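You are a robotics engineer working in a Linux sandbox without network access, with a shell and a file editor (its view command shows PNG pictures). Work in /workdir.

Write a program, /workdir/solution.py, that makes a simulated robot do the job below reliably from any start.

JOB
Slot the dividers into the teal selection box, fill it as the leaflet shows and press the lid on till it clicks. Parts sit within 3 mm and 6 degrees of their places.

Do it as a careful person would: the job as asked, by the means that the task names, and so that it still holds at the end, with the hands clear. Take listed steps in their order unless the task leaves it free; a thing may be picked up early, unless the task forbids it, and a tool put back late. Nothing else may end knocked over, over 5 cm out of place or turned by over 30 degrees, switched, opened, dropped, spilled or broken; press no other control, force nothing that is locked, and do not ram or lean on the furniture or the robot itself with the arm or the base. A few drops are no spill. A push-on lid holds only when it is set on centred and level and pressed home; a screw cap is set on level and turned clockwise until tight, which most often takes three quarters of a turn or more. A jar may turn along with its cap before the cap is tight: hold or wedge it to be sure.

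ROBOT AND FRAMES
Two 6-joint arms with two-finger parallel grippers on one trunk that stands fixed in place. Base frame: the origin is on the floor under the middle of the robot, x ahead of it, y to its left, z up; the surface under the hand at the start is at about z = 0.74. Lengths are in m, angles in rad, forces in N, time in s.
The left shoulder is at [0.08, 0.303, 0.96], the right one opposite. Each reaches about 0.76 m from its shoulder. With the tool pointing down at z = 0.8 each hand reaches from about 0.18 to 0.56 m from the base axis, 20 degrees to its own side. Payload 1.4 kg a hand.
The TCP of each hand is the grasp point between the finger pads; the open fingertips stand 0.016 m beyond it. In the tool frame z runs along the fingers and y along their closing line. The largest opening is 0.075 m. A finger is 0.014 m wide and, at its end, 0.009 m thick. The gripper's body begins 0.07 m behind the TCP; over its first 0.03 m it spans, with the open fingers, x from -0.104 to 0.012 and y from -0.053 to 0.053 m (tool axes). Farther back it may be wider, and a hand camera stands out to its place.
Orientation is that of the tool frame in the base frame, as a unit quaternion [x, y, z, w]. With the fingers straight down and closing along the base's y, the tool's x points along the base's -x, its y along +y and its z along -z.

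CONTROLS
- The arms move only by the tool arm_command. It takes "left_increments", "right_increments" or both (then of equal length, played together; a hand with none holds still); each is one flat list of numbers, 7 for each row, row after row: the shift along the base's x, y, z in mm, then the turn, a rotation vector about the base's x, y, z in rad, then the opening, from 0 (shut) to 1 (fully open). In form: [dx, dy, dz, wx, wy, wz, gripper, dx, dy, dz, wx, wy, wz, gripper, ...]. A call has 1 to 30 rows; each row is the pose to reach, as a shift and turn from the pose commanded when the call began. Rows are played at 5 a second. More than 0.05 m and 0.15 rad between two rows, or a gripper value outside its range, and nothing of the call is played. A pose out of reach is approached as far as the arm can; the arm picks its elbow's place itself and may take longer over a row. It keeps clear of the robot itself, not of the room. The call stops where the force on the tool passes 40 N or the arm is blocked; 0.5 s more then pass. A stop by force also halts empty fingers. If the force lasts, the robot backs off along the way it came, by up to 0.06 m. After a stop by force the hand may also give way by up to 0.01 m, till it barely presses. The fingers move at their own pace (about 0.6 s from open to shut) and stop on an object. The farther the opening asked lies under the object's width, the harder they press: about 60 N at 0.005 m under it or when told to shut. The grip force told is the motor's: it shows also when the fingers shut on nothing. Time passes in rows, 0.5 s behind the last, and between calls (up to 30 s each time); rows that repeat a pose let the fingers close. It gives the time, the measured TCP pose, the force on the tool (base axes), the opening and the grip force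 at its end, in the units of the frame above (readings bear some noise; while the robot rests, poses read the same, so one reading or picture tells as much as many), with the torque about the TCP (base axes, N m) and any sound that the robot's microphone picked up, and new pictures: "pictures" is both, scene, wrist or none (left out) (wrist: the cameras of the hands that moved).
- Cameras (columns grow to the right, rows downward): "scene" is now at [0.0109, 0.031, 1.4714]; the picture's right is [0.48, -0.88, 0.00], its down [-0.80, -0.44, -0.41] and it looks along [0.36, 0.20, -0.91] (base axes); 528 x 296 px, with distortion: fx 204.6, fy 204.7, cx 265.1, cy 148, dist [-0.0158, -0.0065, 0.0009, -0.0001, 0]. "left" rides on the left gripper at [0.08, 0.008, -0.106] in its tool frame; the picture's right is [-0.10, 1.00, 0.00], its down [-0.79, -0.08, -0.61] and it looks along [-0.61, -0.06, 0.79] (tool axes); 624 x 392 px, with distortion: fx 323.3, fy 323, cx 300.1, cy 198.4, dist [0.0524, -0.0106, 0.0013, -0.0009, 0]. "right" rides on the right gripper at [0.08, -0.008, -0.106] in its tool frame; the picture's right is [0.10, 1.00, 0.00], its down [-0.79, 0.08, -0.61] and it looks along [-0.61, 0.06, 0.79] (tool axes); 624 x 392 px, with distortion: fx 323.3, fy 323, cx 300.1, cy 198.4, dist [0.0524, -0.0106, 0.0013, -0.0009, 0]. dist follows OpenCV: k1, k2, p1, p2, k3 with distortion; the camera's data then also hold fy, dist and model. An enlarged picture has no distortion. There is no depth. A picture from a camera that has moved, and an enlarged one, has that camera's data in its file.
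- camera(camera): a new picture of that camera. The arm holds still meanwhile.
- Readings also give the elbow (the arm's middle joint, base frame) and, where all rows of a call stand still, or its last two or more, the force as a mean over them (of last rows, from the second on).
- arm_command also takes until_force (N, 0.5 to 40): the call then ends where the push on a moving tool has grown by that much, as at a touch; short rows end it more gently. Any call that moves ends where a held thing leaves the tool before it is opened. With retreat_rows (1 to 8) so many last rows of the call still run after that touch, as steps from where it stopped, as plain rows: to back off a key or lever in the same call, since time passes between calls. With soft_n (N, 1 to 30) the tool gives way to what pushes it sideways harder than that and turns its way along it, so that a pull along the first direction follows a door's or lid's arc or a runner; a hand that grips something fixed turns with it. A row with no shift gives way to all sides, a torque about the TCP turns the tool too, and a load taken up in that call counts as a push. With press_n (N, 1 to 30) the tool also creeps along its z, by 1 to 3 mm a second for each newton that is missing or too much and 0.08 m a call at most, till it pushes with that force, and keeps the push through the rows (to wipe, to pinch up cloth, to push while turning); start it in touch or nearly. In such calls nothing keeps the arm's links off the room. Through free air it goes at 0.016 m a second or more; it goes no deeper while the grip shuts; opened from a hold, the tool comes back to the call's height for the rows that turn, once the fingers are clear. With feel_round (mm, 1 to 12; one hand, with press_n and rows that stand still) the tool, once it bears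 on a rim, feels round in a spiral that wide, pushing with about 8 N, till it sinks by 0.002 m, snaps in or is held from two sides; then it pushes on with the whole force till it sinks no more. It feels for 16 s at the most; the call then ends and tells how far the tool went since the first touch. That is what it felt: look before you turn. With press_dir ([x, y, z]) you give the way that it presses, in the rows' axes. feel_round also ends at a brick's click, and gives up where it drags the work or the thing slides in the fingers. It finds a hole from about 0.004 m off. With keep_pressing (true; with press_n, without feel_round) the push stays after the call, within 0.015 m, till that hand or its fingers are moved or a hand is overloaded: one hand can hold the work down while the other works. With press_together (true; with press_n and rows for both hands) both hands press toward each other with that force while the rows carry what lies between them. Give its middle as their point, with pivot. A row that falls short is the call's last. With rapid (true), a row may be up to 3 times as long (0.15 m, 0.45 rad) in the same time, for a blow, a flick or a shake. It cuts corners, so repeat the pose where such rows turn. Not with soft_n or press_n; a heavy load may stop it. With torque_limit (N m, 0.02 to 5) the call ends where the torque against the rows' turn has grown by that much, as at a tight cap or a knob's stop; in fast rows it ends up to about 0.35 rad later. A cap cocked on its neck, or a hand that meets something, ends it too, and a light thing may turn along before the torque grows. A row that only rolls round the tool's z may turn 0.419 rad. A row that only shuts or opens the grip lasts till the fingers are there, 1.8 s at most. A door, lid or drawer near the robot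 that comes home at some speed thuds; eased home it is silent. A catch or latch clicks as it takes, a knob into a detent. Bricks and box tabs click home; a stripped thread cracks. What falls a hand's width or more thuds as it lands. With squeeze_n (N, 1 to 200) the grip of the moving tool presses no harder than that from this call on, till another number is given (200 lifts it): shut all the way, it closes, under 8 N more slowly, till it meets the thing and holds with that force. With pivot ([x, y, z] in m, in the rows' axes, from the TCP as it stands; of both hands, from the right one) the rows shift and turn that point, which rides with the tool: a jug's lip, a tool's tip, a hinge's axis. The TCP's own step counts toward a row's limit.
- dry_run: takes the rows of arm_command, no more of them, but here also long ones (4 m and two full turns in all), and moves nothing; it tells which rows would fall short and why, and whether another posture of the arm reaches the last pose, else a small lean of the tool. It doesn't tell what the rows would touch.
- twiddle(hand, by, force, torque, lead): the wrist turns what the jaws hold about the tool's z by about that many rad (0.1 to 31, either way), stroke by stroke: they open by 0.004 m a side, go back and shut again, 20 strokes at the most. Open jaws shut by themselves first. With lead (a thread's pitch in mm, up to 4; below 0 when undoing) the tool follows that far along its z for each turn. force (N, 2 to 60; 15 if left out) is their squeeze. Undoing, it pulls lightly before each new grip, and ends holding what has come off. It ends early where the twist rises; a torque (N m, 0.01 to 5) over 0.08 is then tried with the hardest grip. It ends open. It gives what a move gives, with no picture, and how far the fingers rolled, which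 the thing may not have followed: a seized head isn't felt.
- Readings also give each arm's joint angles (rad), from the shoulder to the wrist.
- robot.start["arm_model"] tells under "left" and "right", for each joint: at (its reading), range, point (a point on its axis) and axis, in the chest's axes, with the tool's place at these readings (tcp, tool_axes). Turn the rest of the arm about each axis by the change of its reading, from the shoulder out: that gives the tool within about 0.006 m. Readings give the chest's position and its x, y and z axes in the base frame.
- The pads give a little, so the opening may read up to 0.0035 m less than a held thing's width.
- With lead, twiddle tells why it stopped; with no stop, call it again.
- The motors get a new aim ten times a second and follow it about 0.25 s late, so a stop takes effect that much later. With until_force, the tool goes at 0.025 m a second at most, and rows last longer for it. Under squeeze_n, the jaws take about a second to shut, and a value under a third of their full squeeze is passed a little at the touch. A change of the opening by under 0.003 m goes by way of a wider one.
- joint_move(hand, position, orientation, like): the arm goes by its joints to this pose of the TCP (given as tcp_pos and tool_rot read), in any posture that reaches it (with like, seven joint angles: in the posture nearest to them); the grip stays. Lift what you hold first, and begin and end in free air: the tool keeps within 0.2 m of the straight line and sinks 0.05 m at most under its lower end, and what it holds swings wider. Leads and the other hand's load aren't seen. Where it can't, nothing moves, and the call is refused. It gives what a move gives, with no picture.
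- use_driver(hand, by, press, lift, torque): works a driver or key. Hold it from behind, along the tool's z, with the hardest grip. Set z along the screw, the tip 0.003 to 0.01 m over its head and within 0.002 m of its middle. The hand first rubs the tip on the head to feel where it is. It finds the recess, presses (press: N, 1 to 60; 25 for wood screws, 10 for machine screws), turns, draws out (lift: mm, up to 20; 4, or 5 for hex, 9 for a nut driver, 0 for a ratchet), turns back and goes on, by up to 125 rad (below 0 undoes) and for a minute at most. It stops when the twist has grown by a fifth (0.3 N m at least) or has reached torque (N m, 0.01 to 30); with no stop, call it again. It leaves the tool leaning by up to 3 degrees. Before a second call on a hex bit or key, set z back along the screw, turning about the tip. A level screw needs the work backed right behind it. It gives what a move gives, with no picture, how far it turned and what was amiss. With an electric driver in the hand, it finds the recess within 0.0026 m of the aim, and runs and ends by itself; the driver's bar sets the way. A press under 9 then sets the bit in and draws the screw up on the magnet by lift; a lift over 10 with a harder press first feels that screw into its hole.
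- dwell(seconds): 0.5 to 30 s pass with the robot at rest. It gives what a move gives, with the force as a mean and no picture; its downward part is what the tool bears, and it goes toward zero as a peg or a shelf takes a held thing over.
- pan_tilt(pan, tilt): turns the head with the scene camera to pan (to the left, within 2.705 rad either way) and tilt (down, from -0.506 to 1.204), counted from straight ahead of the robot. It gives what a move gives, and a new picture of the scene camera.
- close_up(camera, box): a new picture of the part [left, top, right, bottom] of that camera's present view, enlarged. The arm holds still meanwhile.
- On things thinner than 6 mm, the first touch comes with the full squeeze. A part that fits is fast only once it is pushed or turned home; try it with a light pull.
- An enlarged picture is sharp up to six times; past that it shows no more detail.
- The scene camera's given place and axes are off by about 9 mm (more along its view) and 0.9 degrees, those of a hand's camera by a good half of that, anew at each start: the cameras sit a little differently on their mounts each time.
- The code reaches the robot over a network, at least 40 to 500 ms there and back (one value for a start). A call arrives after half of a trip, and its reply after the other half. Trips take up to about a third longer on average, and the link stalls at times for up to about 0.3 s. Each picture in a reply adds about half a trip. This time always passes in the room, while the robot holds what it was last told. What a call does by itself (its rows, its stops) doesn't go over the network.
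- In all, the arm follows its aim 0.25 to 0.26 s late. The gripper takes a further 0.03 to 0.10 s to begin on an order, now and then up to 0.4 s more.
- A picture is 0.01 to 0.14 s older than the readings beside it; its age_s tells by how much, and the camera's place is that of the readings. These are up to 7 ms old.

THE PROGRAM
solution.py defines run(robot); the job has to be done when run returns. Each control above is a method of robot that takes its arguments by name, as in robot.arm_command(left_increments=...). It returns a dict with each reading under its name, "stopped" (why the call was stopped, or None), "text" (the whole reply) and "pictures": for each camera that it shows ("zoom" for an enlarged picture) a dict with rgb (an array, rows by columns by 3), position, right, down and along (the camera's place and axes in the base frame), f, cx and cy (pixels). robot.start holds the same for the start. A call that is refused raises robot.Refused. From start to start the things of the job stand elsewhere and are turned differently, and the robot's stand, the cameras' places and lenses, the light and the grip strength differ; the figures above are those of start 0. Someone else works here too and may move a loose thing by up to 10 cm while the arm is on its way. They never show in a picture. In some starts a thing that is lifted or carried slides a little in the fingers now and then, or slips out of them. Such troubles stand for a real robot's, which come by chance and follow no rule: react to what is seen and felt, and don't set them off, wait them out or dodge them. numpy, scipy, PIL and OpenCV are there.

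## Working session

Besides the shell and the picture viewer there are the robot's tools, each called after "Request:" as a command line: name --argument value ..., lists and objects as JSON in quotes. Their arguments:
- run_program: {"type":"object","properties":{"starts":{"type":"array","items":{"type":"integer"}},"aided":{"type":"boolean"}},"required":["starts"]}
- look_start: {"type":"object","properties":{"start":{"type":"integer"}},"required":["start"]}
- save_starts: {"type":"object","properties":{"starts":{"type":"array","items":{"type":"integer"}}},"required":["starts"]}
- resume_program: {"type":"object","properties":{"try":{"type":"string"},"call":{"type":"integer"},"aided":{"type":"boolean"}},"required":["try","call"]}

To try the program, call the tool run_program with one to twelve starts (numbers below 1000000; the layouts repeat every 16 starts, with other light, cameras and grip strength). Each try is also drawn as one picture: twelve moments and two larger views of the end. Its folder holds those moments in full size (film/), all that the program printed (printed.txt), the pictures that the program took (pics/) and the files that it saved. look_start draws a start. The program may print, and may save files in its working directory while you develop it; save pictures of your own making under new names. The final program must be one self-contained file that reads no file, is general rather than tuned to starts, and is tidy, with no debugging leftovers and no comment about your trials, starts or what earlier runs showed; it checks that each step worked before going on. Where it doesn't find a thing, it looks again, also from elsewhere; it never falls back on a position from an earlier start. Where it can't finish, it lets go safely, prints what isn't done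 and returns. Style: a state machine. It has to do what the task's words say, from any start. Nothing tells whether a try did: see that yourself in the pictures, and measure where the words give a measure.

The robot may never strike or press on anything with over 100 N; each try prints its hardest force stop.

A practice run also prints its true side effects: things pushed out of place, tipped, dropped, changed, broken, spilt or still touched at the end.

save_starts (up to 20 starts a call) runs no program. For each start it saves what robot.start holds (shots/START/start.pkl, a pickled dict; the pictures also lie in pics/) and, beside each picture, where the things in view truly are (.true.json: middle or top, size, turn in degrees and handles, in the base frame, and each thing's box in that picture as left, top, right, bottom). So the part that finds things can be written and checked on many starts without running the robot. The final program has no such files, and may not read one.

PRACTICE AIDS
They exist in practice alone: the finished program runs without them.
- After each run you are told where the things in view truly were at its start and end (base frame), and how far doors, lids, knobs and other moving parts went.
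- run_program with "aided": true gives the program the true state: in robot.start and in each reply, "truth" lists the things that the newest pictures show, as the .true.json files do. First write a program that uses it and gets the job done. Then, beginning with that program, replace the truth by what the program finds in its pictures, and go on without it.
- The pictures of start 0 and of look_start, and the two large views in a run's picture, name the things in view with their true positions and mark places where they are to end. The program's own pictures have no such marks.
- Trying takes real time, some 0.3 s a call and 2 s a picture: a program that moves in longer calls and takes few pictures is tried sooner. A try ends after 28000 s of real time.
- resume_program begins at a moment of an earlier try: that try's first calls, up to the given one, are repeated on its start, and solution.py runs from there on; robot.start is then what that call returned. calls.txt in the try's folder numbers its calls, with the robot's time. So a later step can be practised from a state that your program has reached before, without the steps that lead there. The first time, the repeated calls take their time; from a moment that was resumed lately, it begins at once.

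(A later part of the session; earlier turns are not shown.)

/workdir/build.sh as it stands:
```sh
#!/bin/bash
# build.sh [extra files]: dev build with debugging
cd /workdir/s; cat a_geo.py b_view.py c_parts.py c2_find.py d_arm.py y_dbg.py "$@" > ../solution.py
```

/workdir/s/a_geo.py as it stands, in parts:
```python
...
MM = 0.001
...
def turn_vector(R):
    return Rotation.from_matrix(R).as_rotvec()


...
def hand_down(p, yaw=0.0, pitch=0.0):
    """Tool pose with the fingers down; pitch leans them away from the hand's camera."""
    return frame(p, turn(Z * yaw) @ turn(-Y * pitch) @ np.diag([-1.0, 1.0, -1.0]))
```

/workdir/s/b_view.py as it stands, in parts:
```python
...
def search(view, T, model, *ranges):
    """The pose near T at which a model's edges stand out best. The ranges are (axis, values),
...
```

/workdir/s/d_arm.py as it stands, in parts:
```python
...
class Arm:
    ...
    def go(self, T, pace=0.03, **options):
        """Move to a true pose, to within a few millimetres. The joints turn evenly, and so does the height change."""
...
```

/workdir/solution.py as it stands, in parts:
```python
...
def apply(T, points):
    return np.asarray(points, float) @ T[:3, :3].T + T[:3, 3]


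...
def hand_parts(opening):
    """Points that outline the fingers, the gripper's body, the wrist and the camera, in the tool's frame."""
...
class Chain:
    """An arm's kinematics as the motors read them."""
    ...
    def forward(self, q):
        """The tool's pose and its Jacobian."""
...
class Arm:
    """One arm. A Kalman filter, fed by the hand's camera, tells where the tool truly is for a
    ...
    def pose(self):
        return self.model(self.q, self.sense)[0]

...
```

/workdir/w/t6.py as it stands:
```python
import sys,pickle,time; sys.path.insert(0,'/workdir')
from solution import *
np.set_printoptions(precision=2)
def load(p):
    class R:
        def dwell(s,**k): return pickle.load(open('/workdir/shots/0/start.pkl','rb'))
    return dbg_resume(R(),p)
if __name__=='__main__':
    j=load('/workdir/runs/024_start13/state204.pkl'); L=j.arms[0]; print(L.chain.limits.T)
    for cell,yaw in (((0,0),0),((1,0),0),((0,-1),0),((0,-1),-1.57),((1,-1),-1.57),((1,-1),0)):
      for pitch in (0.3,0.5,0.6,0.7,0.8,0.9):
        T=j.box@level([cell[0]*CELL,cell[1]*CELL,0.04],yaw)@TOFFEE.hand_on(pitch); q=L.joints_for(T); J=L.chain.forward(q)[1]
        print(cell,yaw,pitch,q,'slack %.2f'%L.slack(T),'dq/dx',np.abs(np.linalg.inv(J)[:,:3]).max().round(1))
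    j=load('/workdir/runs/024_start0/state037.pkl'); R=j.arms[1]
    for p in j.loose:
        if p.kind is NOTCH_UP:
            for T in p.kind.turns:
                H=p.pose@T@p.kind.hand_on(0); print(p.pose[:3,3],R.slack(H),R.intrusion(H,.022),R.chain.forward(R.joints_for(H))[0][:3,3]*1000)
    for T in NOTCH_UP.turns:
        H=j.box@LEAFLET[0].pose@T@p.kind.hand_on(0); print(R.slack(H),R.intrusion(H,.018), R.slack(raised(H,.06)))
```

View /tmp/m.png

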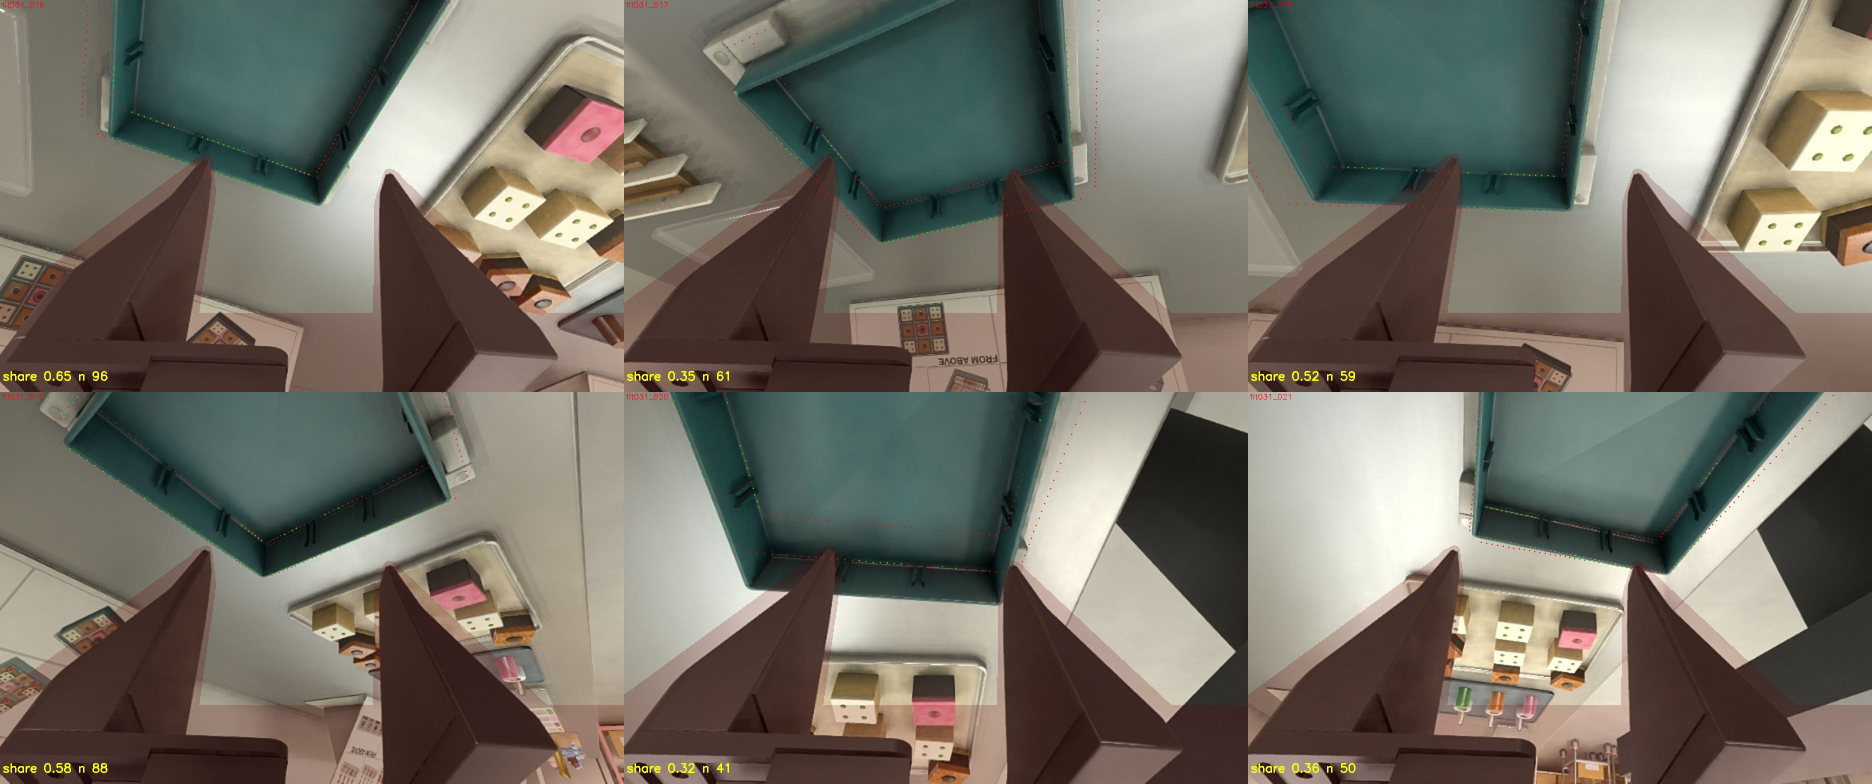

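```bash
cd /workdir && for s in 43:110:190 44:90:140 45:120:165; do IFS=: read n a b <<< "$s"; echo "--- $n"; grep -v "confirm\|notch \[\| follow \| trim \|^[0-9]* -- \|found\| cal \| miss \| held \[\|head box" runs/030_start$n/dbg.txt | awk -v a=$a -v b=$b '$1>=a && $1<=b' | tr -s ' ' | cut -c1-110 | head -36; done
```

```text
--- 43
110 box right [ 1.1 1. 0.1 1.5 -1.3 1.3] share 0.91 n 84 s 1.6
110 lowered [-0.5 0.8 0.4 3.7 -3.5 2.5] [-0.2 1.7 3.8]
115 box right [ 0.9 1.1 0.2 1.9 -3.4 0.4] share 0.89 n 116 s 1.3
115 placed notch-d [ 0. 26.] world [1.9 1.3] 0.2 deg share 0.46
115 == 3 notch-down divider right [ 372.4 -300.2 770.3] yaw -78>-1 pitch 0.0
119 aim [ 0.5 1.5 0.7 2.2 -0.7 -1.3] share 0.83 s 0.5
122 last look [ 0.1 0.5 0.2 0. -0.3 -0. ] share 0.82
123 grasp off [ 0.4 0. -0.2 -0. -3.3 0. ] width 2.0 22.5
127 box right [ 1. -0.3 0.4 0.4 -1.4 0.5] share 0.94 n 129 s 0.9
128 side on [ 2.3 0.2 -3.4 -3. 5.2 0.2] share 1.00 n 65
131 box right [ 1.1 0.3 -0.4 0.8 -1.7 0.4] share 0.87 n 116 s 1.2
131 align [ -3.2 -2.3 -0.4 -13.3 10.4 0.5]
137 box right [-1. 1.4 0.5 3.5 3. 3.9] share 0.86 n 115 s 3.0
137 align [ 0.8 -0.7 0.8 -11. -2.2 -0.3]
139 box right [ 0.3 0.4 -1.2 -0.2 0.8 -0.2] share 0.80 n 94 s 1.9
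139 lowered [ 0.6 0.1 15.9 5.2 -0.3 3.9] [ 4.2 2.2 12.5]
139 RECOVER 2.0 [ 403.2 -104.2 798.4]
144 box right [-0.1 -0.5 -0. -1.5 1. 0.6] share 0.90 n 123 s 0.5
145 side on [ -1. 0.2 -2. -0.6 -228.6 -2.4] share 1.00 n 59
148 box right [-1.9 -0.4 0.4 1.2 6.2 0.2] share 0.86 n 116 s 1.8
148 align [ 1.7 0. 0.5 -0.9 -13.2 -20. ]
153 box right [ 1.8 -1.2 0.7 2.5 -1.1 -4.8] share 0.86 n 129 s 2.5
153 align [-2. 1.4 2. 13.4 13.8 3.6]
158 box right [-0.1 0.6 -0.3 1.4 0.2 2.1] share 0.83 n 118 s 1.2
158 align [ 0.6 -0.6 0.9 -10.4 -2.7 -1.9]
160 box right [ 0.5 -0.5 -1.5 -0.1 1.1 -2.4] share 0.86 n 113 s 2.2
160 lowered [-1.6 -0.3 15.4 7.8 10.5 -4.3] [1.4 0.1 9.2]
160 RECOVER 2.0 [ 405. -104.9 800.4]
165 box right [-0.2 0.8 1.3 0.9 0.5 2.2] share 0.81 n 122 s 1.5
166 side on [ 0.1 -0.1 1.1 -0.2 -228. -0.6] share 1.00 n 53
166 NO REACH
171 == 3 notch-down divider right [ 370.8 -297.8 770.5] yaw -78>-1 pitch 0.0
176 aim [-0.5 0.4 0.2 0.7 1.1 3. ] share 0.92 s 0.2
178 last look [-0.1 0.2 -0. 0. 0.3 3.3] share 0.82
179 grasp off [-0.2 -0. 0.1 0. 0.9 0. ] width 2.1 21.4
183 box right [ 0.3 -1.1 0.1 -1.4 0.5 1.9] share 0.93 n 125 s 1.1
--- 44
92 box right [-0.2 -0.5 0.6 -2.9 -3. -0.7] share 0.99 n 147 s 1.4
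92 align [ 1.4 -1.1 1.5 -3.5 -5.7 -0.2]
96 box right [ 0.5 -0.5 0. -1.2 -2.8 -1.9] share 0.99 n 146 s 1.3
96 align [ 0.2 0.7 1.6 5.1 -5.5 0.9]
98 box right [-0.6 -0.7 -0. -3.2 -0.8 1. ] share 0.93 n 103 s 1.2
98 lowered [ 2.6 -0. 1.1 -0.8 -8.2 -0. ] [0.8 0.1 4. ]
103 box right [ 0. 1.7 -0.3 2.6 -1.2 -0.4] share 0.97 n 146 s 1.8
103 placed notch-u [-26. 0.] world [-0.4 1.1] 0.2 deg share 0.61
103 == 2 notch-down divider right [ 333.1 -227.8 769.8] yaw 89>-0 pitch 0.0
107 aim [-0. -0.6 0.1 -0.3 -0.2 0.2] share 1.00 s 0.2
109 last look [ 0.1 -0.8 -0. -0. -0.3 -1.3] share 0.94
110 grasp off [ 0.6 -0. -0.6 0. -0.1 -0. ] width 2.1 17.5
113 box right [-0.2 0.1 0.3 -0.2 0.5 0.8] share 0.96 n 145 s 0.5
114 side on [ 1.4 0.1 -1.1 -0.3 13. -0. ] share 1.00 n 59
117 box right [-0.1 0.5 -0.4 1.3 0.8 -3.2] share 0.91 n 127 s 1.0
117 align [-1. 0.1 1.3 -5.9 -0.2 4.6]
120 box right [ 0.2 0.4 0.8 0.6 -0.8 -0.8] share 0.91 n 127 s 2.1
120 align [ -0.1 -0.6 1.3 -15.4 -6.3 2.5]
122 box right [ 0.4 1.2 -1.7 1.3 -0.5 -1.2] share 0.98 n 122 s 3.3
122 lowered [ 2.1 1. 17.8 2.4 -9.3 -0. ] [ 0.4 0.4 10.8]
122 RECOVER 2.1 [348. 9.2 798.3]
127 box right [-0.8 0.6 0.4 0.5 1.6 -1. ] share 0.94 n 141 s 1.1
128 side on [ -3.8 0.1 -1.5 -2.1 -261.1 -1.1] share 1.00 n 53
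131 box right [-0.9 1.3 0.8 1.7 3.4 -5.3] share 0.96 n 139 s 2.1
131 align [ 0.7 0.3 1. 5. -7.5 -18.8]
133 box right [ 0.2 0.5 1.6 0.8 -0. -2.1] share 0.97 n 144 s 3.8
133 align [-0.1 0.2 1.6 1.9 -6.1 -8.1]
135 box right [ 1.4 0.8 -0.6 1.5 -1.6 -3.4] share 0.97 n 111 s 2.3
135 lowered [-1.4 0.4 4. -0.8 3.2 -4.5] [0.5 0.8 5.4]
140 box right [-0. 0.2 0.8 -1.7 1.2 -4.1] share 0.90 n 145 s 1.5
140 placed notch-d [ 0. 26.] world [0.5 0.4] -0.0 deg share 0.82
140 == 3 notch-down divider right [ 301.1 -231.5 770. ] yaw 89>-0 pitch 0.0
--- 45
121 box right [ 0.8 -0.8 0.6 -0.8 -2.7 -1.9] share 0.94 n 135 s 1.3
121 placed notch-d [ 0. 26.] world [2.2 0.6] 0.0 deg share 0.84
121 == 3 notch-down divider right [ 350.9 -363.1 770.1] yaw -69>-0 pitch 0.0
125 aim [ 1.9 0.2 1.1 2.2 -3.4 0.1] share 0.97 s 0.8
127 last look [-0.1 0.2 0. 0. 0.2 0.4] share 0.87
128 grasp off [0.1 0. 0.1 0. 1.3 0. ] width 2.5 22.7
132 box right [-0.6 -0.4 0.2 -2. 0.9 0.1] share 0.91 n 140 s 0.7
133 side on [-1.2 -0. -0.4 -2.5 -2.6 0.3] share 1.00 n 62
136 box right [ 1. -1.2 -0.1 0.1 -2. -3.5] share 0.85 n 131 s 1.3
136 align [-1.1 1.3 1. -7.1 3.1 4.8]
139 box right [-0.4 0.2 0.9 2. -0.2 0.6] share 0.82 n 126 s 2.4
139 align [ -0.1 -0.7 1.1 -27.5 -2.4 -0.3]
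144 box right [-1. -0.5 -0.8 -1.4 3.1 0.6] share 0.83 n 125 s 1.5
144 align [ 0.2 0.1 -2.8 -7.2 -3.8 -0.1]
146 box right [ 0.9 -0.8 -1.3 -1.4 -1.4 -1.1] share 0.83 n 124 s 2.6
146 lowered [-1. -0.9 16.1 7.9 1.3 -2.2] [-0.2 -0.4 11.6]
146 RECOVER 2.5 [ 389. -147.9 795.3]
151 box right [ 0.8 -1.1 0.5 -1. -0.6 -1.6] share 0.83 n 123 s 1.3
152 side on [ 2.2 0.2 2. 5.8 215.8 0.3] share 1.00 n 61
155 box right [ 0.5 -0.5 -0.3 -0.8 -0.8 0.1] share 0.84 n 124 s 0.8
155 align [-0.1 -1. 1.2 4.2 5.7 -6.4]
158 box right [ 1.2 -0.2 0.5 1.5 -2.4 -1.9] share 0.85 n 131 s 1.7
158 align [-1.6 0.6 1.2 16.8 12.5 2.8]
160 box right [-0.5 0.4 -0.3 -0.3 0.4 1.6] share 0.86 n 126 s 1.1
160 align [ 0.6 -0.3 1.1 4.3 0.1 1.9]
162 box right [-0.5 -0.2 -0.1 -0.4 -0.2 0.1] share 0.89 n 118 s 0.8
162 lowered [-1.2 -0.3 1. -4.8 -0.8 0.2] [ 0.7 -2.4 7.8]
```

```bash
cd /workdir && python3 - <<'E'
import glob,subprocess,re
out=[]
for s,c in ((43,139),(44,122),(45,146)):
    R='runs/030_start%d'%s
    calls=[l.split() for l in open(R+'/calls.txt')]
    zooms=[int(l[0]) for l in calls if l[-1]=='close_up']
    k=zooms.index(c+2)
    fs=sorted(glob.glob(R+'/pics/*_zoom.png'))
    out.append(fs[k])
for s,c in ((43,137),(44,120),(45,144)):
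    out.append(sorted(glob.glob('runs/030_start%d/fit%03d*'%(s,c)))[-1])
import cv2,numpy as np
a=[cv2.resize(cv2.imread(f),(624,350)) for f in out[:3]]; b=[cv2.resize(cv2.imread(f),(624,392)) for f in out[3:]]
cv2.imwrite('/tmp/m.png',np.vstack([np.hstack(a),np.hstack(b)]))
E
```

```text
(no output)
```

View /tmp/m.png

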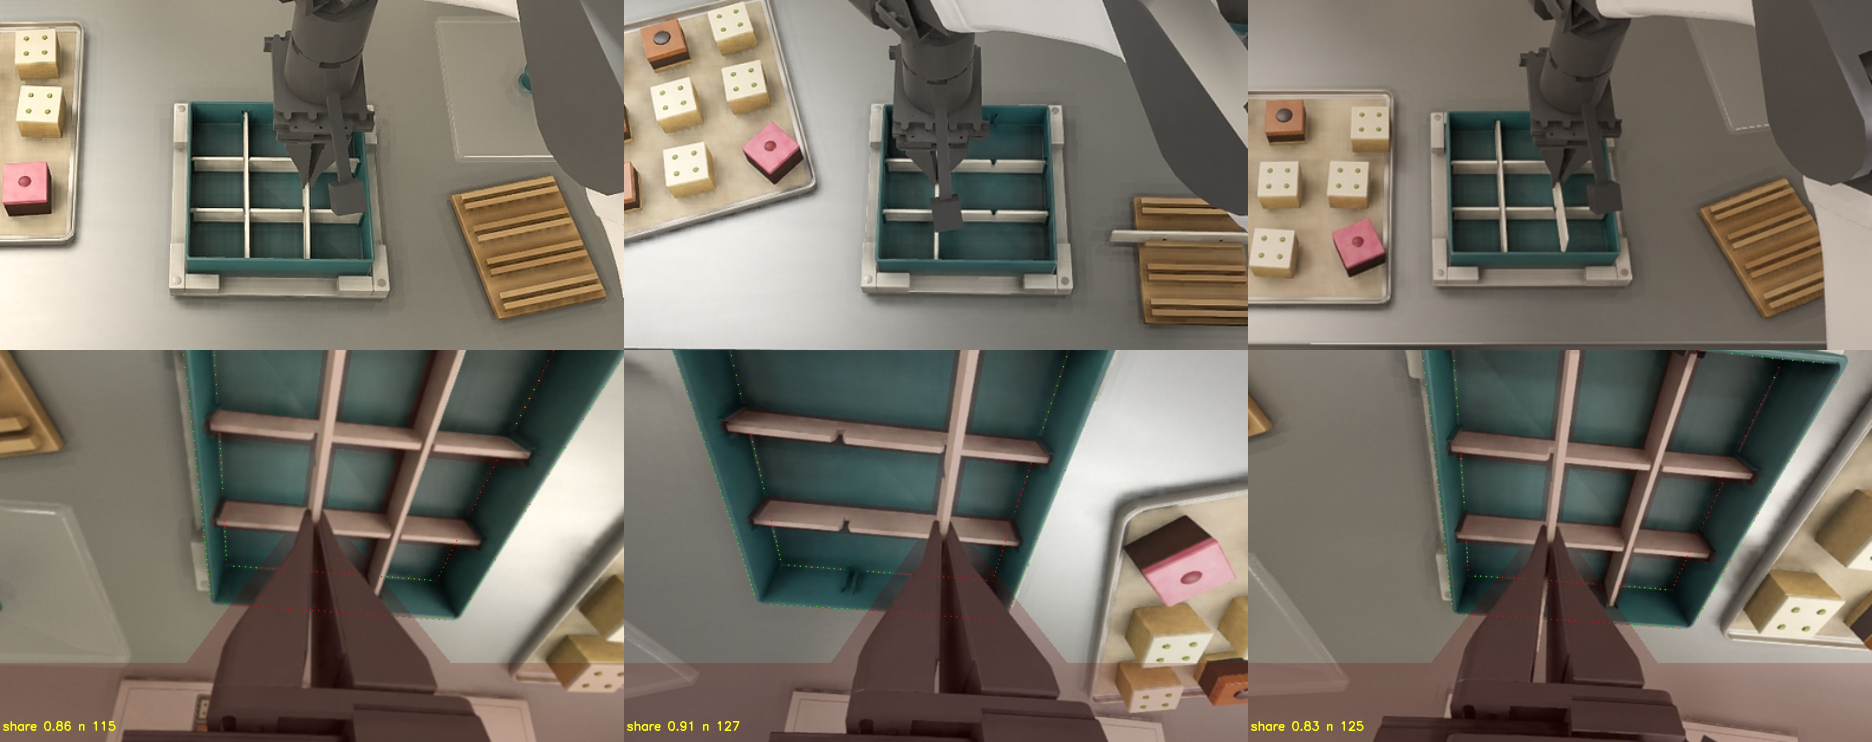

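```bash
cd /workdir && grep " ! " runs/030_start40/dbg.txt | head -3 | cut -c1-420; cat w/tp.py | head -30; python3 - <<'E'
import pickle,numpy as np,sys
sys.path.insert(0,'.')
import solution as S
np.set_printoptions(precision=3,suppress=True)
for n in (51,53,99,117):
    try: d=pickle.load(open('runs/030_start40/state%03d.pkl'%n,'rb'))
    except Exception as e: print(e); continue
    a=d['arms'][1]; arm=S.Arm.__new__(S.Arm); arm.__dict__.update(a); arm.chain=S.Chain.__new__(S.Chain); arm.chain.__dict__.update(a['chain'])
    T=arm.chain.forward(arm.q)[0]
    print(n,'q',arm.q,'read',T[:3,3],'z',T[:3,2],'x',T[:3,0],'true',arm.pose[:3,3])
    for i,p in enumerate(S.hand_parts(0.022)):
        P=S.apply(T,p); k=np.argmin(P[:,0]); print('   part',i,P[k],'zmin %.3f'%P[:,2].min())
E
```

```text
53   ! None ["right hand out of reach, approached as far as the arm can: row 15 (row 15: the arm would meet the robot's body; short by 0.001 m and 0.052 rad)"]
99   ! None ["right hand out of reach, approached as far as the arm can: row 1 (row 1: the arm would meet the robot's body; short by 0.01 m and 0.035 rad)"]
117   ! None ["right hand out of reach, approached as far as the arm can: row 1 (row 1: the arm would meet the robot's body; short by 0.004 m and 0.017 rad)"]
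import sys,pickle,time; sys.path.insert(0,'/workdir/w')
from t6 import *
for f in sys.argv[1:]:
    j=load(f); print(f,j.box[:3,3]*1000)
    t=time.time(); m=plan_draw(j.arms,j.loose,j.box); print('draw',m and (m.pick[:3,3],m.draw,m.pitch),time.time()-t)
    if m:
        for p in j.loose:
            if p.kind in DIVIDERS: p.pose=frame(X*m.draw)@p.pose
    for g in LEAFLET:
        if g in j.placed: continue
        t=time.time(); m=plan_move(j.arms if g.kind in BROWNIES else j.arms[::-1],[p for p in j.loose if p.kind is g.kind],j.loose,j.box@g.pose,j.box)
        if m: j.loose.remove(m.part)
        print(g.kind.name[:7],g.pose[:2,3]*1000,m and (m.arm.side,m.pick[:2,3]*1000,'%.0f>%.0f p%.1f s%.1f e%.2f %.2f'%(np.degrees(yaw_of(m.pick)),np.degrees(yaw_of(m.place)),m.pitch,m.short*1000,m.arm.joints_for(m.hand_at(m.pick))[2],m.arm.joints_for(m.hand_at(m.place))[2])),'%.1fs'%(time.time()-t))
51 q [ 0.047 -0.059  2.562  0.653  1.593  1.503] read [ 0.25  -0.251  0.821] z [-0.013 -0.023 -1.   ] x [-0.115  0.993 -0.021] true [ 0.264 -0.247  0.825]
   part 0 [ 0.206 -0.247  0.886] zmin 0.805
   part 1 [ 0.26  -0.243  0.805] zmin 0.805
   part 2 [ 0.204 -0.242  0.897] zmin 0.895
   part 3 [ 0.216 -0.258  0.927] zmin 0.926
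   part 4 [ 0.213 -0.144  0.913] zmin 0.912
   part 5 [ 0.226 -0.162  0.94 ] zmin 0.939
53 q [ 0.26  -0.086  2.492  0.738  1.6    0.281] read [ 0.216 -0.251  0.841] z [ 0.005 -0.029 -1.   ] x [-1.     0.021 -0.006] true [ 0.226 -0.247  0.843]
   part 0 [ 0.208 -0.293  0.906] zmin 0.825
   part 1 [ 0.209 -0.238  0.905] zmin 0.825
   part 2 [ 0.202 -0.294  0.947] zmin 0.915
   part 3 [ 0.22  -0.28   1.072] zmin 0.945
   part 4 [ 0.107 -0.271  0.979] zmin 0.934
   part 5 [ 0.127 -0.262  0.961] zmin 0.960
99 q [ 0.072 -0.129  2.751  0.538  1.595  1.527] read [ 0.21  -0.249  0.797] z [-0.017 -0.025 -1.   ] x [-0.116  0.993 -0.023] true [ 0.223 -0.245  0.8  ]
   part 0 [ 0.166 -0.246  0.862] zmin 0.782
   part 1 [ 0.22  -0.241  0.781] zmin 0.781
   part 2 [ 0.164 -0.241  0.873] zmin 0.871
   part 3 [ 0.177 -0.257  0.903] zmin 0.902
   part 4 [ 0.173 -0.142  0.889] zmin 0.888
   part 5 [ 0.186 -0.16   0.916] zmin 0.915
117 q [ 0.063 -0.143  2.754  0.539  1.597  1.511] read [ 0.211 -0.251  0.799] z [-0.007 -0.027 -1.   ] x [-0.123  0.992 -0.026] true [ 0.224 -0.246  0.802]
   part 0 [ 0.166 -0.248  0.863] zmin 0.783
   part 1 [ 0.221 -0.243  0.782] zmin 0.782
   part 2 [ 0.164 -0.243  0.874] zmin 0.873
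   part 3 [ 0.176 -0.258  0.904] zmin 0.904
   part 4 [ 0.172 -0.144  0.89 ] zmin 0.890
   part 5 [ 0.185 -0.162  0.917] zmin 0.916
```

```bash
cd /workdir && cat > s/x11.py <<'E'
import re
def run(robot):
    arm = Arm(robot, 'right')
    arm.go(hand_down([0.33, -0.25, 0.95], 0, 0))
    res = {}
    for opening in (0.3, 1.0):
      for y in (-0.4, -0.3, -0.2, -0.1, 0.0):
        for yaw in (-90, -45, 0, 45, 90):
            line = []
            for z in (0.775, 0.82, 0.86, 0.9, 0.95):
                if opening == 1.0 and (y not in (-0.2,) ): continue
                xs = np.arange(0.31, 0.165, -0.005)[:29]
                rows = []
                for x in xs:
                    T = hand_down([x, y, z], np.radians(yaw), 0)
                    rows += list(np.r_[(T[:3, 3] - arm.aim[:3, 3]) / MM, turn_vector(T[:3, :3] @ arm.aim[:3, :3].T), opening])
                r = robot.dry_run(right_increments=rows)
                m = re.search(r'row (\d+): ([^;)]*)', r['text'])
                res[opening, y, yaw, z] = (xs[int(m.group(1)) - 1], m.group(2)) if m else (0, r['text'][:80])
    pickle.dump(res, open('map.pkl', 'wb'))
    print(r['text'][:400])
E
./build.sh x11.py
```

```text
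(no output)
```

Request:
run_program --starts '[3]' --aided true

```text
start 3: the program ran to its end; ended at 20 s after 152 calls; force stops 0; side effects: none; picture: runs/031_start3/film.png
truly, at the start (base frame, m): 
truly, at the end (base frame, m): 
every row is in reach
```

```bash
cd /workdir; ls; ls s w; cat build.sh; wc -l s/*.py; cat s/d_arm.py
```

```text
build.sh
pics
res.sh
runs
s
s_bak_025
s_bak_028
shots
solution.py
start0
w
s:
a_geo.py
b_view.py
c2_find.py
c_parts.py
d_arm.py
e_job.py
x1.py
x10.py
x11.py
x2.py
x3.py
x4.py
x5.py
x6.py
x7.py
x8.py
x9.py
x_common.py
y_dbg.py

w:
D.pkl
D2.pkl
D3.pkl
a.png
an1.py
an2.py
arm0.py
b.png
base0.py
box0.py
cams.pkl
dbg.txt
fitb.py
fitl.py
kin0.py
lg.sh
lib0.py
lint.py
m.py
mod.py
mont.py
ov0.png
ov1.png
sv.py
t1.py
t10.py
t2.py
t3.py
t4.py
t5.py
t6.py
tf.py
tp.py
truth1.pkl
vis0.py
#!/bin/bash
# build.sh [extra files]: dev build with debugging
cd /workdir/s; cat a_geo.py b_view.py c_parts.py c2_find.py d_arm.py y_dbg.py "$@" > ../solution.py
   79 s/a_geo.py
  174 s/b_view.py
  302 s/c2_find.py
   74 s/c_parts.py
  301 s/d_arm.py
  643 s/e_job.py
   29 s/x1.py
   17 s/x10.py
   21 s/x11.py
   36 s/x2.py
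   18 s/x3.py
   27 s/x4.py
    9 s/x5.py
   35 s/x6.py
    8 s/x7.py
   28 s/x8.py
   23 s/x9.py
   48 s/x_common.py
   66 s/y_dbg.py
 1938 total
# ---------------------------------------------------------------- the arms

JOINTS = [0, 1, 3, 4, 5, 6]
FRICTION = np.array([8.5, 26, 23, 24, 20, 15]) * 1e-3
BACKLASH = np.array([3, 1, 0, 2, 3, 1.6]) * 1e-3
WANDER = 2.5e-3
PLATE_EDGE, PLATE_TOP = 0.17, 0.853


class Halted(Exception):
    """The robot stopped a move before its end."""


def hand_parts(opening):
    """Points that outline the fingers, the gripper's body, the wrist and the camera, in the tool's frame."""
    def block(xs, ys, zs):
        return np.array([[x, y, z] for x in xs for y in ys for z in zs]) * MM

    half = opening / 2 / MM
    fingers = [np.concatenate([block((7, -8 - 0.9 * (16 - z)), (side * half, side * (half + 3 + 0.38 * (16 - z))), [z])
                               for z in range(16, -71, -8)]) for side in (-1, 1)]
    body = min(half + 35, 53)
    return fingers + [block((12, -104), (-body, body), (-75, -105)), block((-6, -82), (-36, 36), (-105, -230)),
                      block((66, 108), (-26, 26), (-94, -138)), np.r_[block([88], (-16, 16), [-120]), block([0], (-16, 16), [-200])]]


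class Chain:
    """An arm's kinematics as the motors read them."""

    def __init__(self, start, side):
        model, chest = start["arm_model"][side], np.array(start["chest position"])
        self.home = np.array(model["at"])[JOINTS]
        self.points = np.array(model["point"])[JOINTS] + chest
        self.axes = unit(np.array(model["axis"], float)[JOINTS])
        self.limits = np.array(model["range"])[JOINTS]
        self.tool = frame(model["tcp"] + chest, Rotation.from_matrix(np.array(model["tool_axes"]).T).as_matrix())

    def forward(self, q):
        """The tool's pose and its Jacobian."""
        R, p, axes, points = np.eye(3), np.zeros(3), [], []
        for axis, point, angle in zip(self.axes, self.points, q - self.home):
            axes.append(R @ axis)
            points.append(R @ point + p)
            R = R @ turn(axis * angle)
            p = points[-1] - R @ point
        T = frame(p, R) @ self.tool
        return T, np.vstack([np.cross(axes, T[:3, 3] - points).T, np.transpose(axes)])

    def seed(self, T):
        heading = np.arctan2(*(T[1::-1, 3] - self.points[0, 1::-1]))
        return np.array([heading, 1.0, 1.2, 0.9, np.pi / 2, wrap(heading - np.arctan2(-T[0, 1], T[1, 1]))])

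    def solve(self, T, q=None):
        q = self.seed(T) if q is None else q.copy()
        for _ in range(25):
            F, J = self.forward(q)
            miss = np.r_[T[:3, 3] - F[:3, 3], turn_vector(T[:3, :3] @ F[:3, :3].T)]
            if np.abs(miss).max() < 1e-5:
                break
            step = np.linalg.solve(J.T @ J + 1e-5 * np.eye(6), J.T @ miss)
            q += step * min(1, 0.4 / np.abs(step).max())
        return np.r_[q[:5], wrap(q[5])]


class Arm:
    """One arm. A Kalman filter, fed by the hand's camera, tells where the tool truly is for a
    reading. Moves lead each joint by its friction and droop, which are learnt on the way."""

    def __init__(self, robot, side):
        self.robot, self.side = robot, side
        self.chain = Chain(robot.start, side)
        self.leads = np.array([-FRICTION, FRICTION])
        self.read(robot.start)
        self.aim = None
        self.opening = FULL_OPENING
        self.sense = np.zeros(6)
        read_tool = frame(robot.start[side + "_tcp_pos"], Rotation.from_quat(robot.start[side + "_tool_rot"]).as_matrix())
        self.mount = inverse(read_tool) @ View(robot.start["pictures"][side]).pose
        # Errors: joint zeros, their passing part, backlash, droop, the arm's foot and the tool.
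        self.errors = np.r_[np.zeros(12), -BACKLASH, np.zeros(18)]
        self.doubt = spread([0.03] * 6, [WANDER] * 6, [0.0015] * 6, [0.03] * 6,
                            [0.015] * 3, [0.025] * 3, [0.002] * 3, [0.01] * 3)
        self.last_look = self.q

    def read(self, reply):
        self.q = np.array(reply[self.side + "_joint angles"])[JOINTS]
        self.width = reply[self.side + "_grip_width"]
        self.force = np.array(reply[self.side + "_contact_force"])

    # -- where the tool truly is

    def model(self, q, sense):
        """The tool's true pose at a reading, and its derivative by the errors."""
        lever = self.chain.forward(q)[1][2]
        terms = np.hstack([np.eye(6), np.eye(6), np.diag(sense), np.diag(lever)])
        T, J = self.chain.forward(q + terms @ self.errors[:24])
        foot = self.chain.points[0]
        T = frame(foot) @ from_twist(self.errors[24:30]) @ frame(-foot) @ T @ from_twist(self.errors[30:])
        by_foot = np.eye(6)
        by_foot[:3, 3:] = -skew(T[:3, 3] - foot)
        return T, np.hstack([J @ terms, by_foot, np.kron(np.eye(2), T[:3, :3])])

    @property
    def pose(self):
        return self.model(self.q, self.sense)[0]

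    def joints_for(self, T, sense=np.zeros(6), q=None, rounds=3):
        q = self.chain.solve(T) if q is None else q
        for _ in range(rounds):
            q = self.chain.solve(T @ inverse(self.model(q, sense)[0]) @ self.chain.forward(q)[0], q)
        return q

    def intrusion(self, q, opening):
        """How far the hand would reach into the plate that carries the arms."""
        points = apply(self.chain.forward(q)[0], np.concatenate(hand_parts(opening)))
        return np.max(PLATE_EDGE - points[points[:, 2] < PLATE_TOP, 0], initial=0.0)

    def strain(self, T, opening=FULL_OPENING):
        """A cost for a pose, which grows as the elbow stretches and is infinite out of reach."""
        q = self.joints_for(T, rounds=1)
        slack = np.min([q - self.chain.limits[:, 0], self.chain.limits[:, 1] - q])
        miss = np.abs(to_twist(inverse(T) @ self.model(q, np.zeros(6))[0])).max()
        if miss > 0.015 or slack < 0.06 or q[2] < 0.7 or self.intrusion(q, opening) > 0:
            return np.inf
        return 1.2 * max(0.0, 1.15 - q[2]) + 3 * max(0.0, 0.9 - q[2])

    def reaches(self, T, opening=FULL_OPENING):
        return self.strain(T, opening) < np.inf

    # -- seeing

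    def look(self):
        view = View(self.robot.camera(camera=self.side)["pictures"][self.side])
        view.reading = (self.q, self.sense.copy())
        view.pose = self.pose @ self.mount
        self.hide_hand(view, self.width)
        return view

    def hide_hand(self, view, width):
        view.hidden[:] = 0
        eye = inverse(self.mount)
        edges = finger_edges(width)
        for finger in (edges[:3], edges[3:]):
            points = np.concatenate([edge.points for edge in finger])
            inner = np.c_[np.full(2, FINGER_FRONT * MM), np.full(2, points[-1, 1]), [FINGER_TIP, -0.05]]
            base = [FINGER_FRONT * MM, points[-1, 1] + np.sign(points[-1, 1]) * 34 * MM, -0.07]
            for part in (points[points[:, 2] > -0.008], np.r_[points[points[:, 2] < 0.0], [base]]):
                view.hide(apply(eye, np.r_[part, inner]), 4)
        view.hidden[int(0.8 * view.size[1]):] = 1

    def hide_in(self, view):
        """Mark this hand in another camera's view."""
        for points in hand_parts(self.width):
            view.hide(apply(inverse(view.pose) @ self.pose, points), 2)

    def find_mount(self, views):
        """Place the camera on the hand by the open fingers' outline in the mean of some pictures."""
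        mean = View({**views[0].picture, "rgb": np.mean([view.rgb for view in views], 0)})
        mean.hidden[int(0.79 * mean.size[1]):] = 1
        edges = finger_edges(FULL_OPENING)
        points = np.concatenate([e.points for e in edges])
        side = np.concatenate([e.outward[:, 1] for e in edges])
        slope = cv2.Sobel(cv2.GaussianBlur(mean.rgb.mean(2), (0, 0), 2), cv2.CV_32F, 1, 0)
        shifts = np.stack(np.meshgrid(*[np.arange(-10, 10.1, 1.0) * MM] * 3), -1).reshape(-1, 3)
        eye = inverse(self.mount)
        uv = mean.project(apply(eye, points + shifts[:, None]))
        votes = np.clip(map_coordinates(slope, [uv[..., 1], uv[..., 0]], order=0, mode="nearest") * side, -20, 60)
        guess = eye @ frame(shifts[np.argmax(votes.sum(1))])
        doubt = spread([5 * MM] * 3, [0.008] * 3)
        fit = Fit(mean, lambda _: edges, eye, doubt, guess, (6, 4, 2.5, 2))
        dbg("mount", self.side, fit.shift * 1000, "share %.2f" % fit.share)  #DBG
        if fit.share > 0.5:
            self.mount = inverse(fit.T)
        return fit.share > 0.5

    def measure(self, view, pose, model, free, guess=None, reaches=(8, 4, 2.5, 2), least=0.5):
        """Fit a thing that is expected at `pose`, give or take the covariance `free`.
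        A good fit also corrects the arm's errors. Returns the thing's pose, or None."""
        q, sense = view.reading
        fade = np.ones(36)
        fade[6:12] = np.exp(-np.linalg.norm(q - self.last_look) / 0.3)
        self.errors, self.last_look = self.errors * fade, q
        self.doubt = self.doubt * np.outer(fade, fade) + np.diag(1 - fade ** 2) * WANDER ** 2
        tool, H = self.model(q, sense)
        carry = np.eye(6)
        carry[:3, 3:] = -skew(pose[:3, 3] - tool[:3, 3])
        H = np.kron(np.eye(2), pose[:3, :3].T) @ carry @ H
        doubt = H @ self.doubt @ H.T + free + spread([0.15 * MM] * 3, [0.0015] * 3)
        eye = inverse(tool @ self.mount)
        start = None if guess is None else eye @ guess
        fit = self.last_fit = Fit(view, model, eye @ pose, doubt, start, reaches)
        if fit.share < least or fit.surprise > 8:
            return None
        gain = self.doubt @ H.T @ np.linalg.inv(doubt)
        self.errors = self.errors - gain @ fit.shift
        self.doubt = self.doubt - gain @ (doubt - fit.doubt) @ gain.T
        view.pose = self.model(q, sense)[0] @ self.mount
        return pose @ from_twist(free @ np.linalg.solve(doubt, fit.shift))

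    # -- moving

    def resync(self):
        """Command the pose that is read, so that the commanded pose is known again."""
        self.aim = self.chain.forward(self.q)[0]
        try:
            self.read(self.robot.joint_move(hand=self.side, position=self.aim[:3, 3].tolist(), like=np.insert(self.q, 2, 0).tolist(),
                                            orientation=Rotation.from_matrix(self.aim[:3, :3]).as_quat().tolist()))
        except self.robot.Refused as e:
            dbg("resync refused", e)  #DBG
            pass

    def play(self, aims, opening=None, **options):
        """Play joint aims, one a row. Returns the last reply."""
        if opening is not None:
            self.opening = opening
        if self.aim is None:
            self.resync()
        poses = [self.chain.forward(q)[0] for q in aims]
        rows, last = [], self.aim
        for T in poses:
            shift, spin = T[:3, 3] - last[:3, 3], turn_vector(T[:3, :3] @ last[:3, :3].T)
            parts = int(max(np.linalg.norm(shift) / 0.048, np.linalg.norm(spin) / 0.145)) + 1
            rows += [frame(last[:3, 3] + shift * k, turn(spin * k) @ last[:3, :3]) for k in np.arange(1, parts + 1) / parts]
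            last = T
        for first in range(0, len(rows), 30):
            batch = rows[first:first + 30]
            numbers = [np.r_[(T[:3, 3] - self.aim[:3, 3]) / MM, turn_vector(T[:3, :3] @ self.aim[:3, :3].T),
                             np.clip(self.opening / FULL_OPENING, 0, 1)] for T in batch]
            reply = self.robot.arm_command(**{self.side + "_increments": np.ravel(numbers).tolist()},
                                           pictures="none", **options)
            self.read(reply)
            self.aim = batch[-1]
            dbg_reply(self, reply)  #DBG
            if reply["stopped"] or "approached as far" in reply["text"]:
                self.aim = None
                raise Halted(reply["stopped"] or "out of reach")
        return reply

    def lead(self, sense):
        """By how much the aims must lead the readings for the joints to slide in a sense."""
        return self.leads.mean(0) + sense * np.ptp(self.leads, axis=0) / 2

    def follow(self, path, rate, hold=1, **options):
        """Make the joints follow a path of readings; learn at a rate from where they end."""
        path = np.array(path)
        steps = gaussian_filter1d(np.diff(np.r_[[self.q], path], axis=0), 0.8, axis=0, mode="nearest")
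        senses = np.clip(steps * len(path) / 0.002, -1, 1)
        for sense in senses:
            self.sense = np.where(np.abs(sense) > 0.9, np.sign(sense), self.sense)
        aims = list(path + self.lead(senses))
        reply = self.play(aims + aims[-1:] * hold, **options)
        nominal = np.array([-FRICTION, FRICTION])
        self.leads += rate * (path[-1] - self.q) * (senses[-1] * [[-1], [1]] > 0.9)
        self.leads = nominal + np.clip(self.leads - nominal, -0.9 * FRICTION, 0.9 * FRICTION)
        dbg("follow", self.side, (self.q - path[-1]) * 1000, "leads", np.round(self.leads * 1000).astype(int).tolist(), lvl=3)  #DBG
        return reply

    def go(self, T, pace=0.03, **options):
        """Move to a true pose, to within a few millimetres. The joints turn evenly, and so does the height change."""
        goal = self.joints_for(T)
        ends = [self.chain.forward(q)[0] for q in (self.q, goal)]
        count = int(max(np.linalg.norm(ends[1][:3, 3] - ends[0][:3, 3]), np.abs(goal - self.q).max() / 3) / pace) + 2
        path = []
        for part in np.arange(1, count + 1) / count:
            part = (part + np.sin(np.pi * part / 2) ** 2) / 2
            q = self.q + (goal - self.q) * part
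            between = self.chain.forward(q)[0]
            between[2, 3] = ends[0][2, 3] + (ends[1][2, 3] - ends[0][2, 3]) * part
            path.append(self.chain.solve(between, q))
        return self.follow(path, 0.3, **options)

    def line(self, T, pace=0.003, rate=0.6, **options):
        """Move the tool slowly along a straight line to a true pose."""
        start = self.pose
        gap = to_twist(inverse(start) @ T)
        count = int(max(np.linalg.norm(gap[:3]), 0.1 * np.linalg.norm(gap[3:])) / pace) + 2
        change = self.joints_for(T, self.sense, self.q) - self.q
        sense = np.where(np.abs(change) > 0.004, np.sign(change), self.sense)
        path, q = [], self.q
        for part in np.arange(1, count + 1) / count:
            q = self.joints_for(start @ from_twist(gap * part), sense, q, rounds=2)
            path.append(q)
        return self.follow(path, rate, **options)

    def trim(self, T, within=0.5 * MM, most=20 * MM):
        """Take up a small miss in x, y and heading with the wrist, whose joints slip in the finest steps."""
        for attempt in range(6):
            pose, J = self.model(self.q, self.sense)
            miss = np.r_[(T - pose)[:2, 3], turn_vector(T[:3, :3] @ pose[:3, :3].T)[2]]
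            dbg("trim", miss * 1000, lvl=3)  #DBG
            if not within * (1 + attempt / 5) < np.linalg.norm(miss * [1, 1, 0.07]) < most:
                break
            step = np.r_[0, 0, 0, np.linalg.solve(J[np.ix_([0, 1, 5], [3, 4, 5])], miss)]
            sense = np.where(np.abs(step) > 0.0015, np.sign(step), self.sense)
            step = (step - self.errors[12:18] * (sense - self.sense)) * (np.abs(step) > 0.0015)
            self.follow([self.q + np.sign(step) * np.maximum(0.85 * np.abs(step), 0.002)], 0.7, hold=2)

    def grip(self, opening, rows=4, **options):
        """Work the fingers, or press, with the joints at ease."""
        return self.play([self.q + self.lead(0)] * rows, opening, **options)
```

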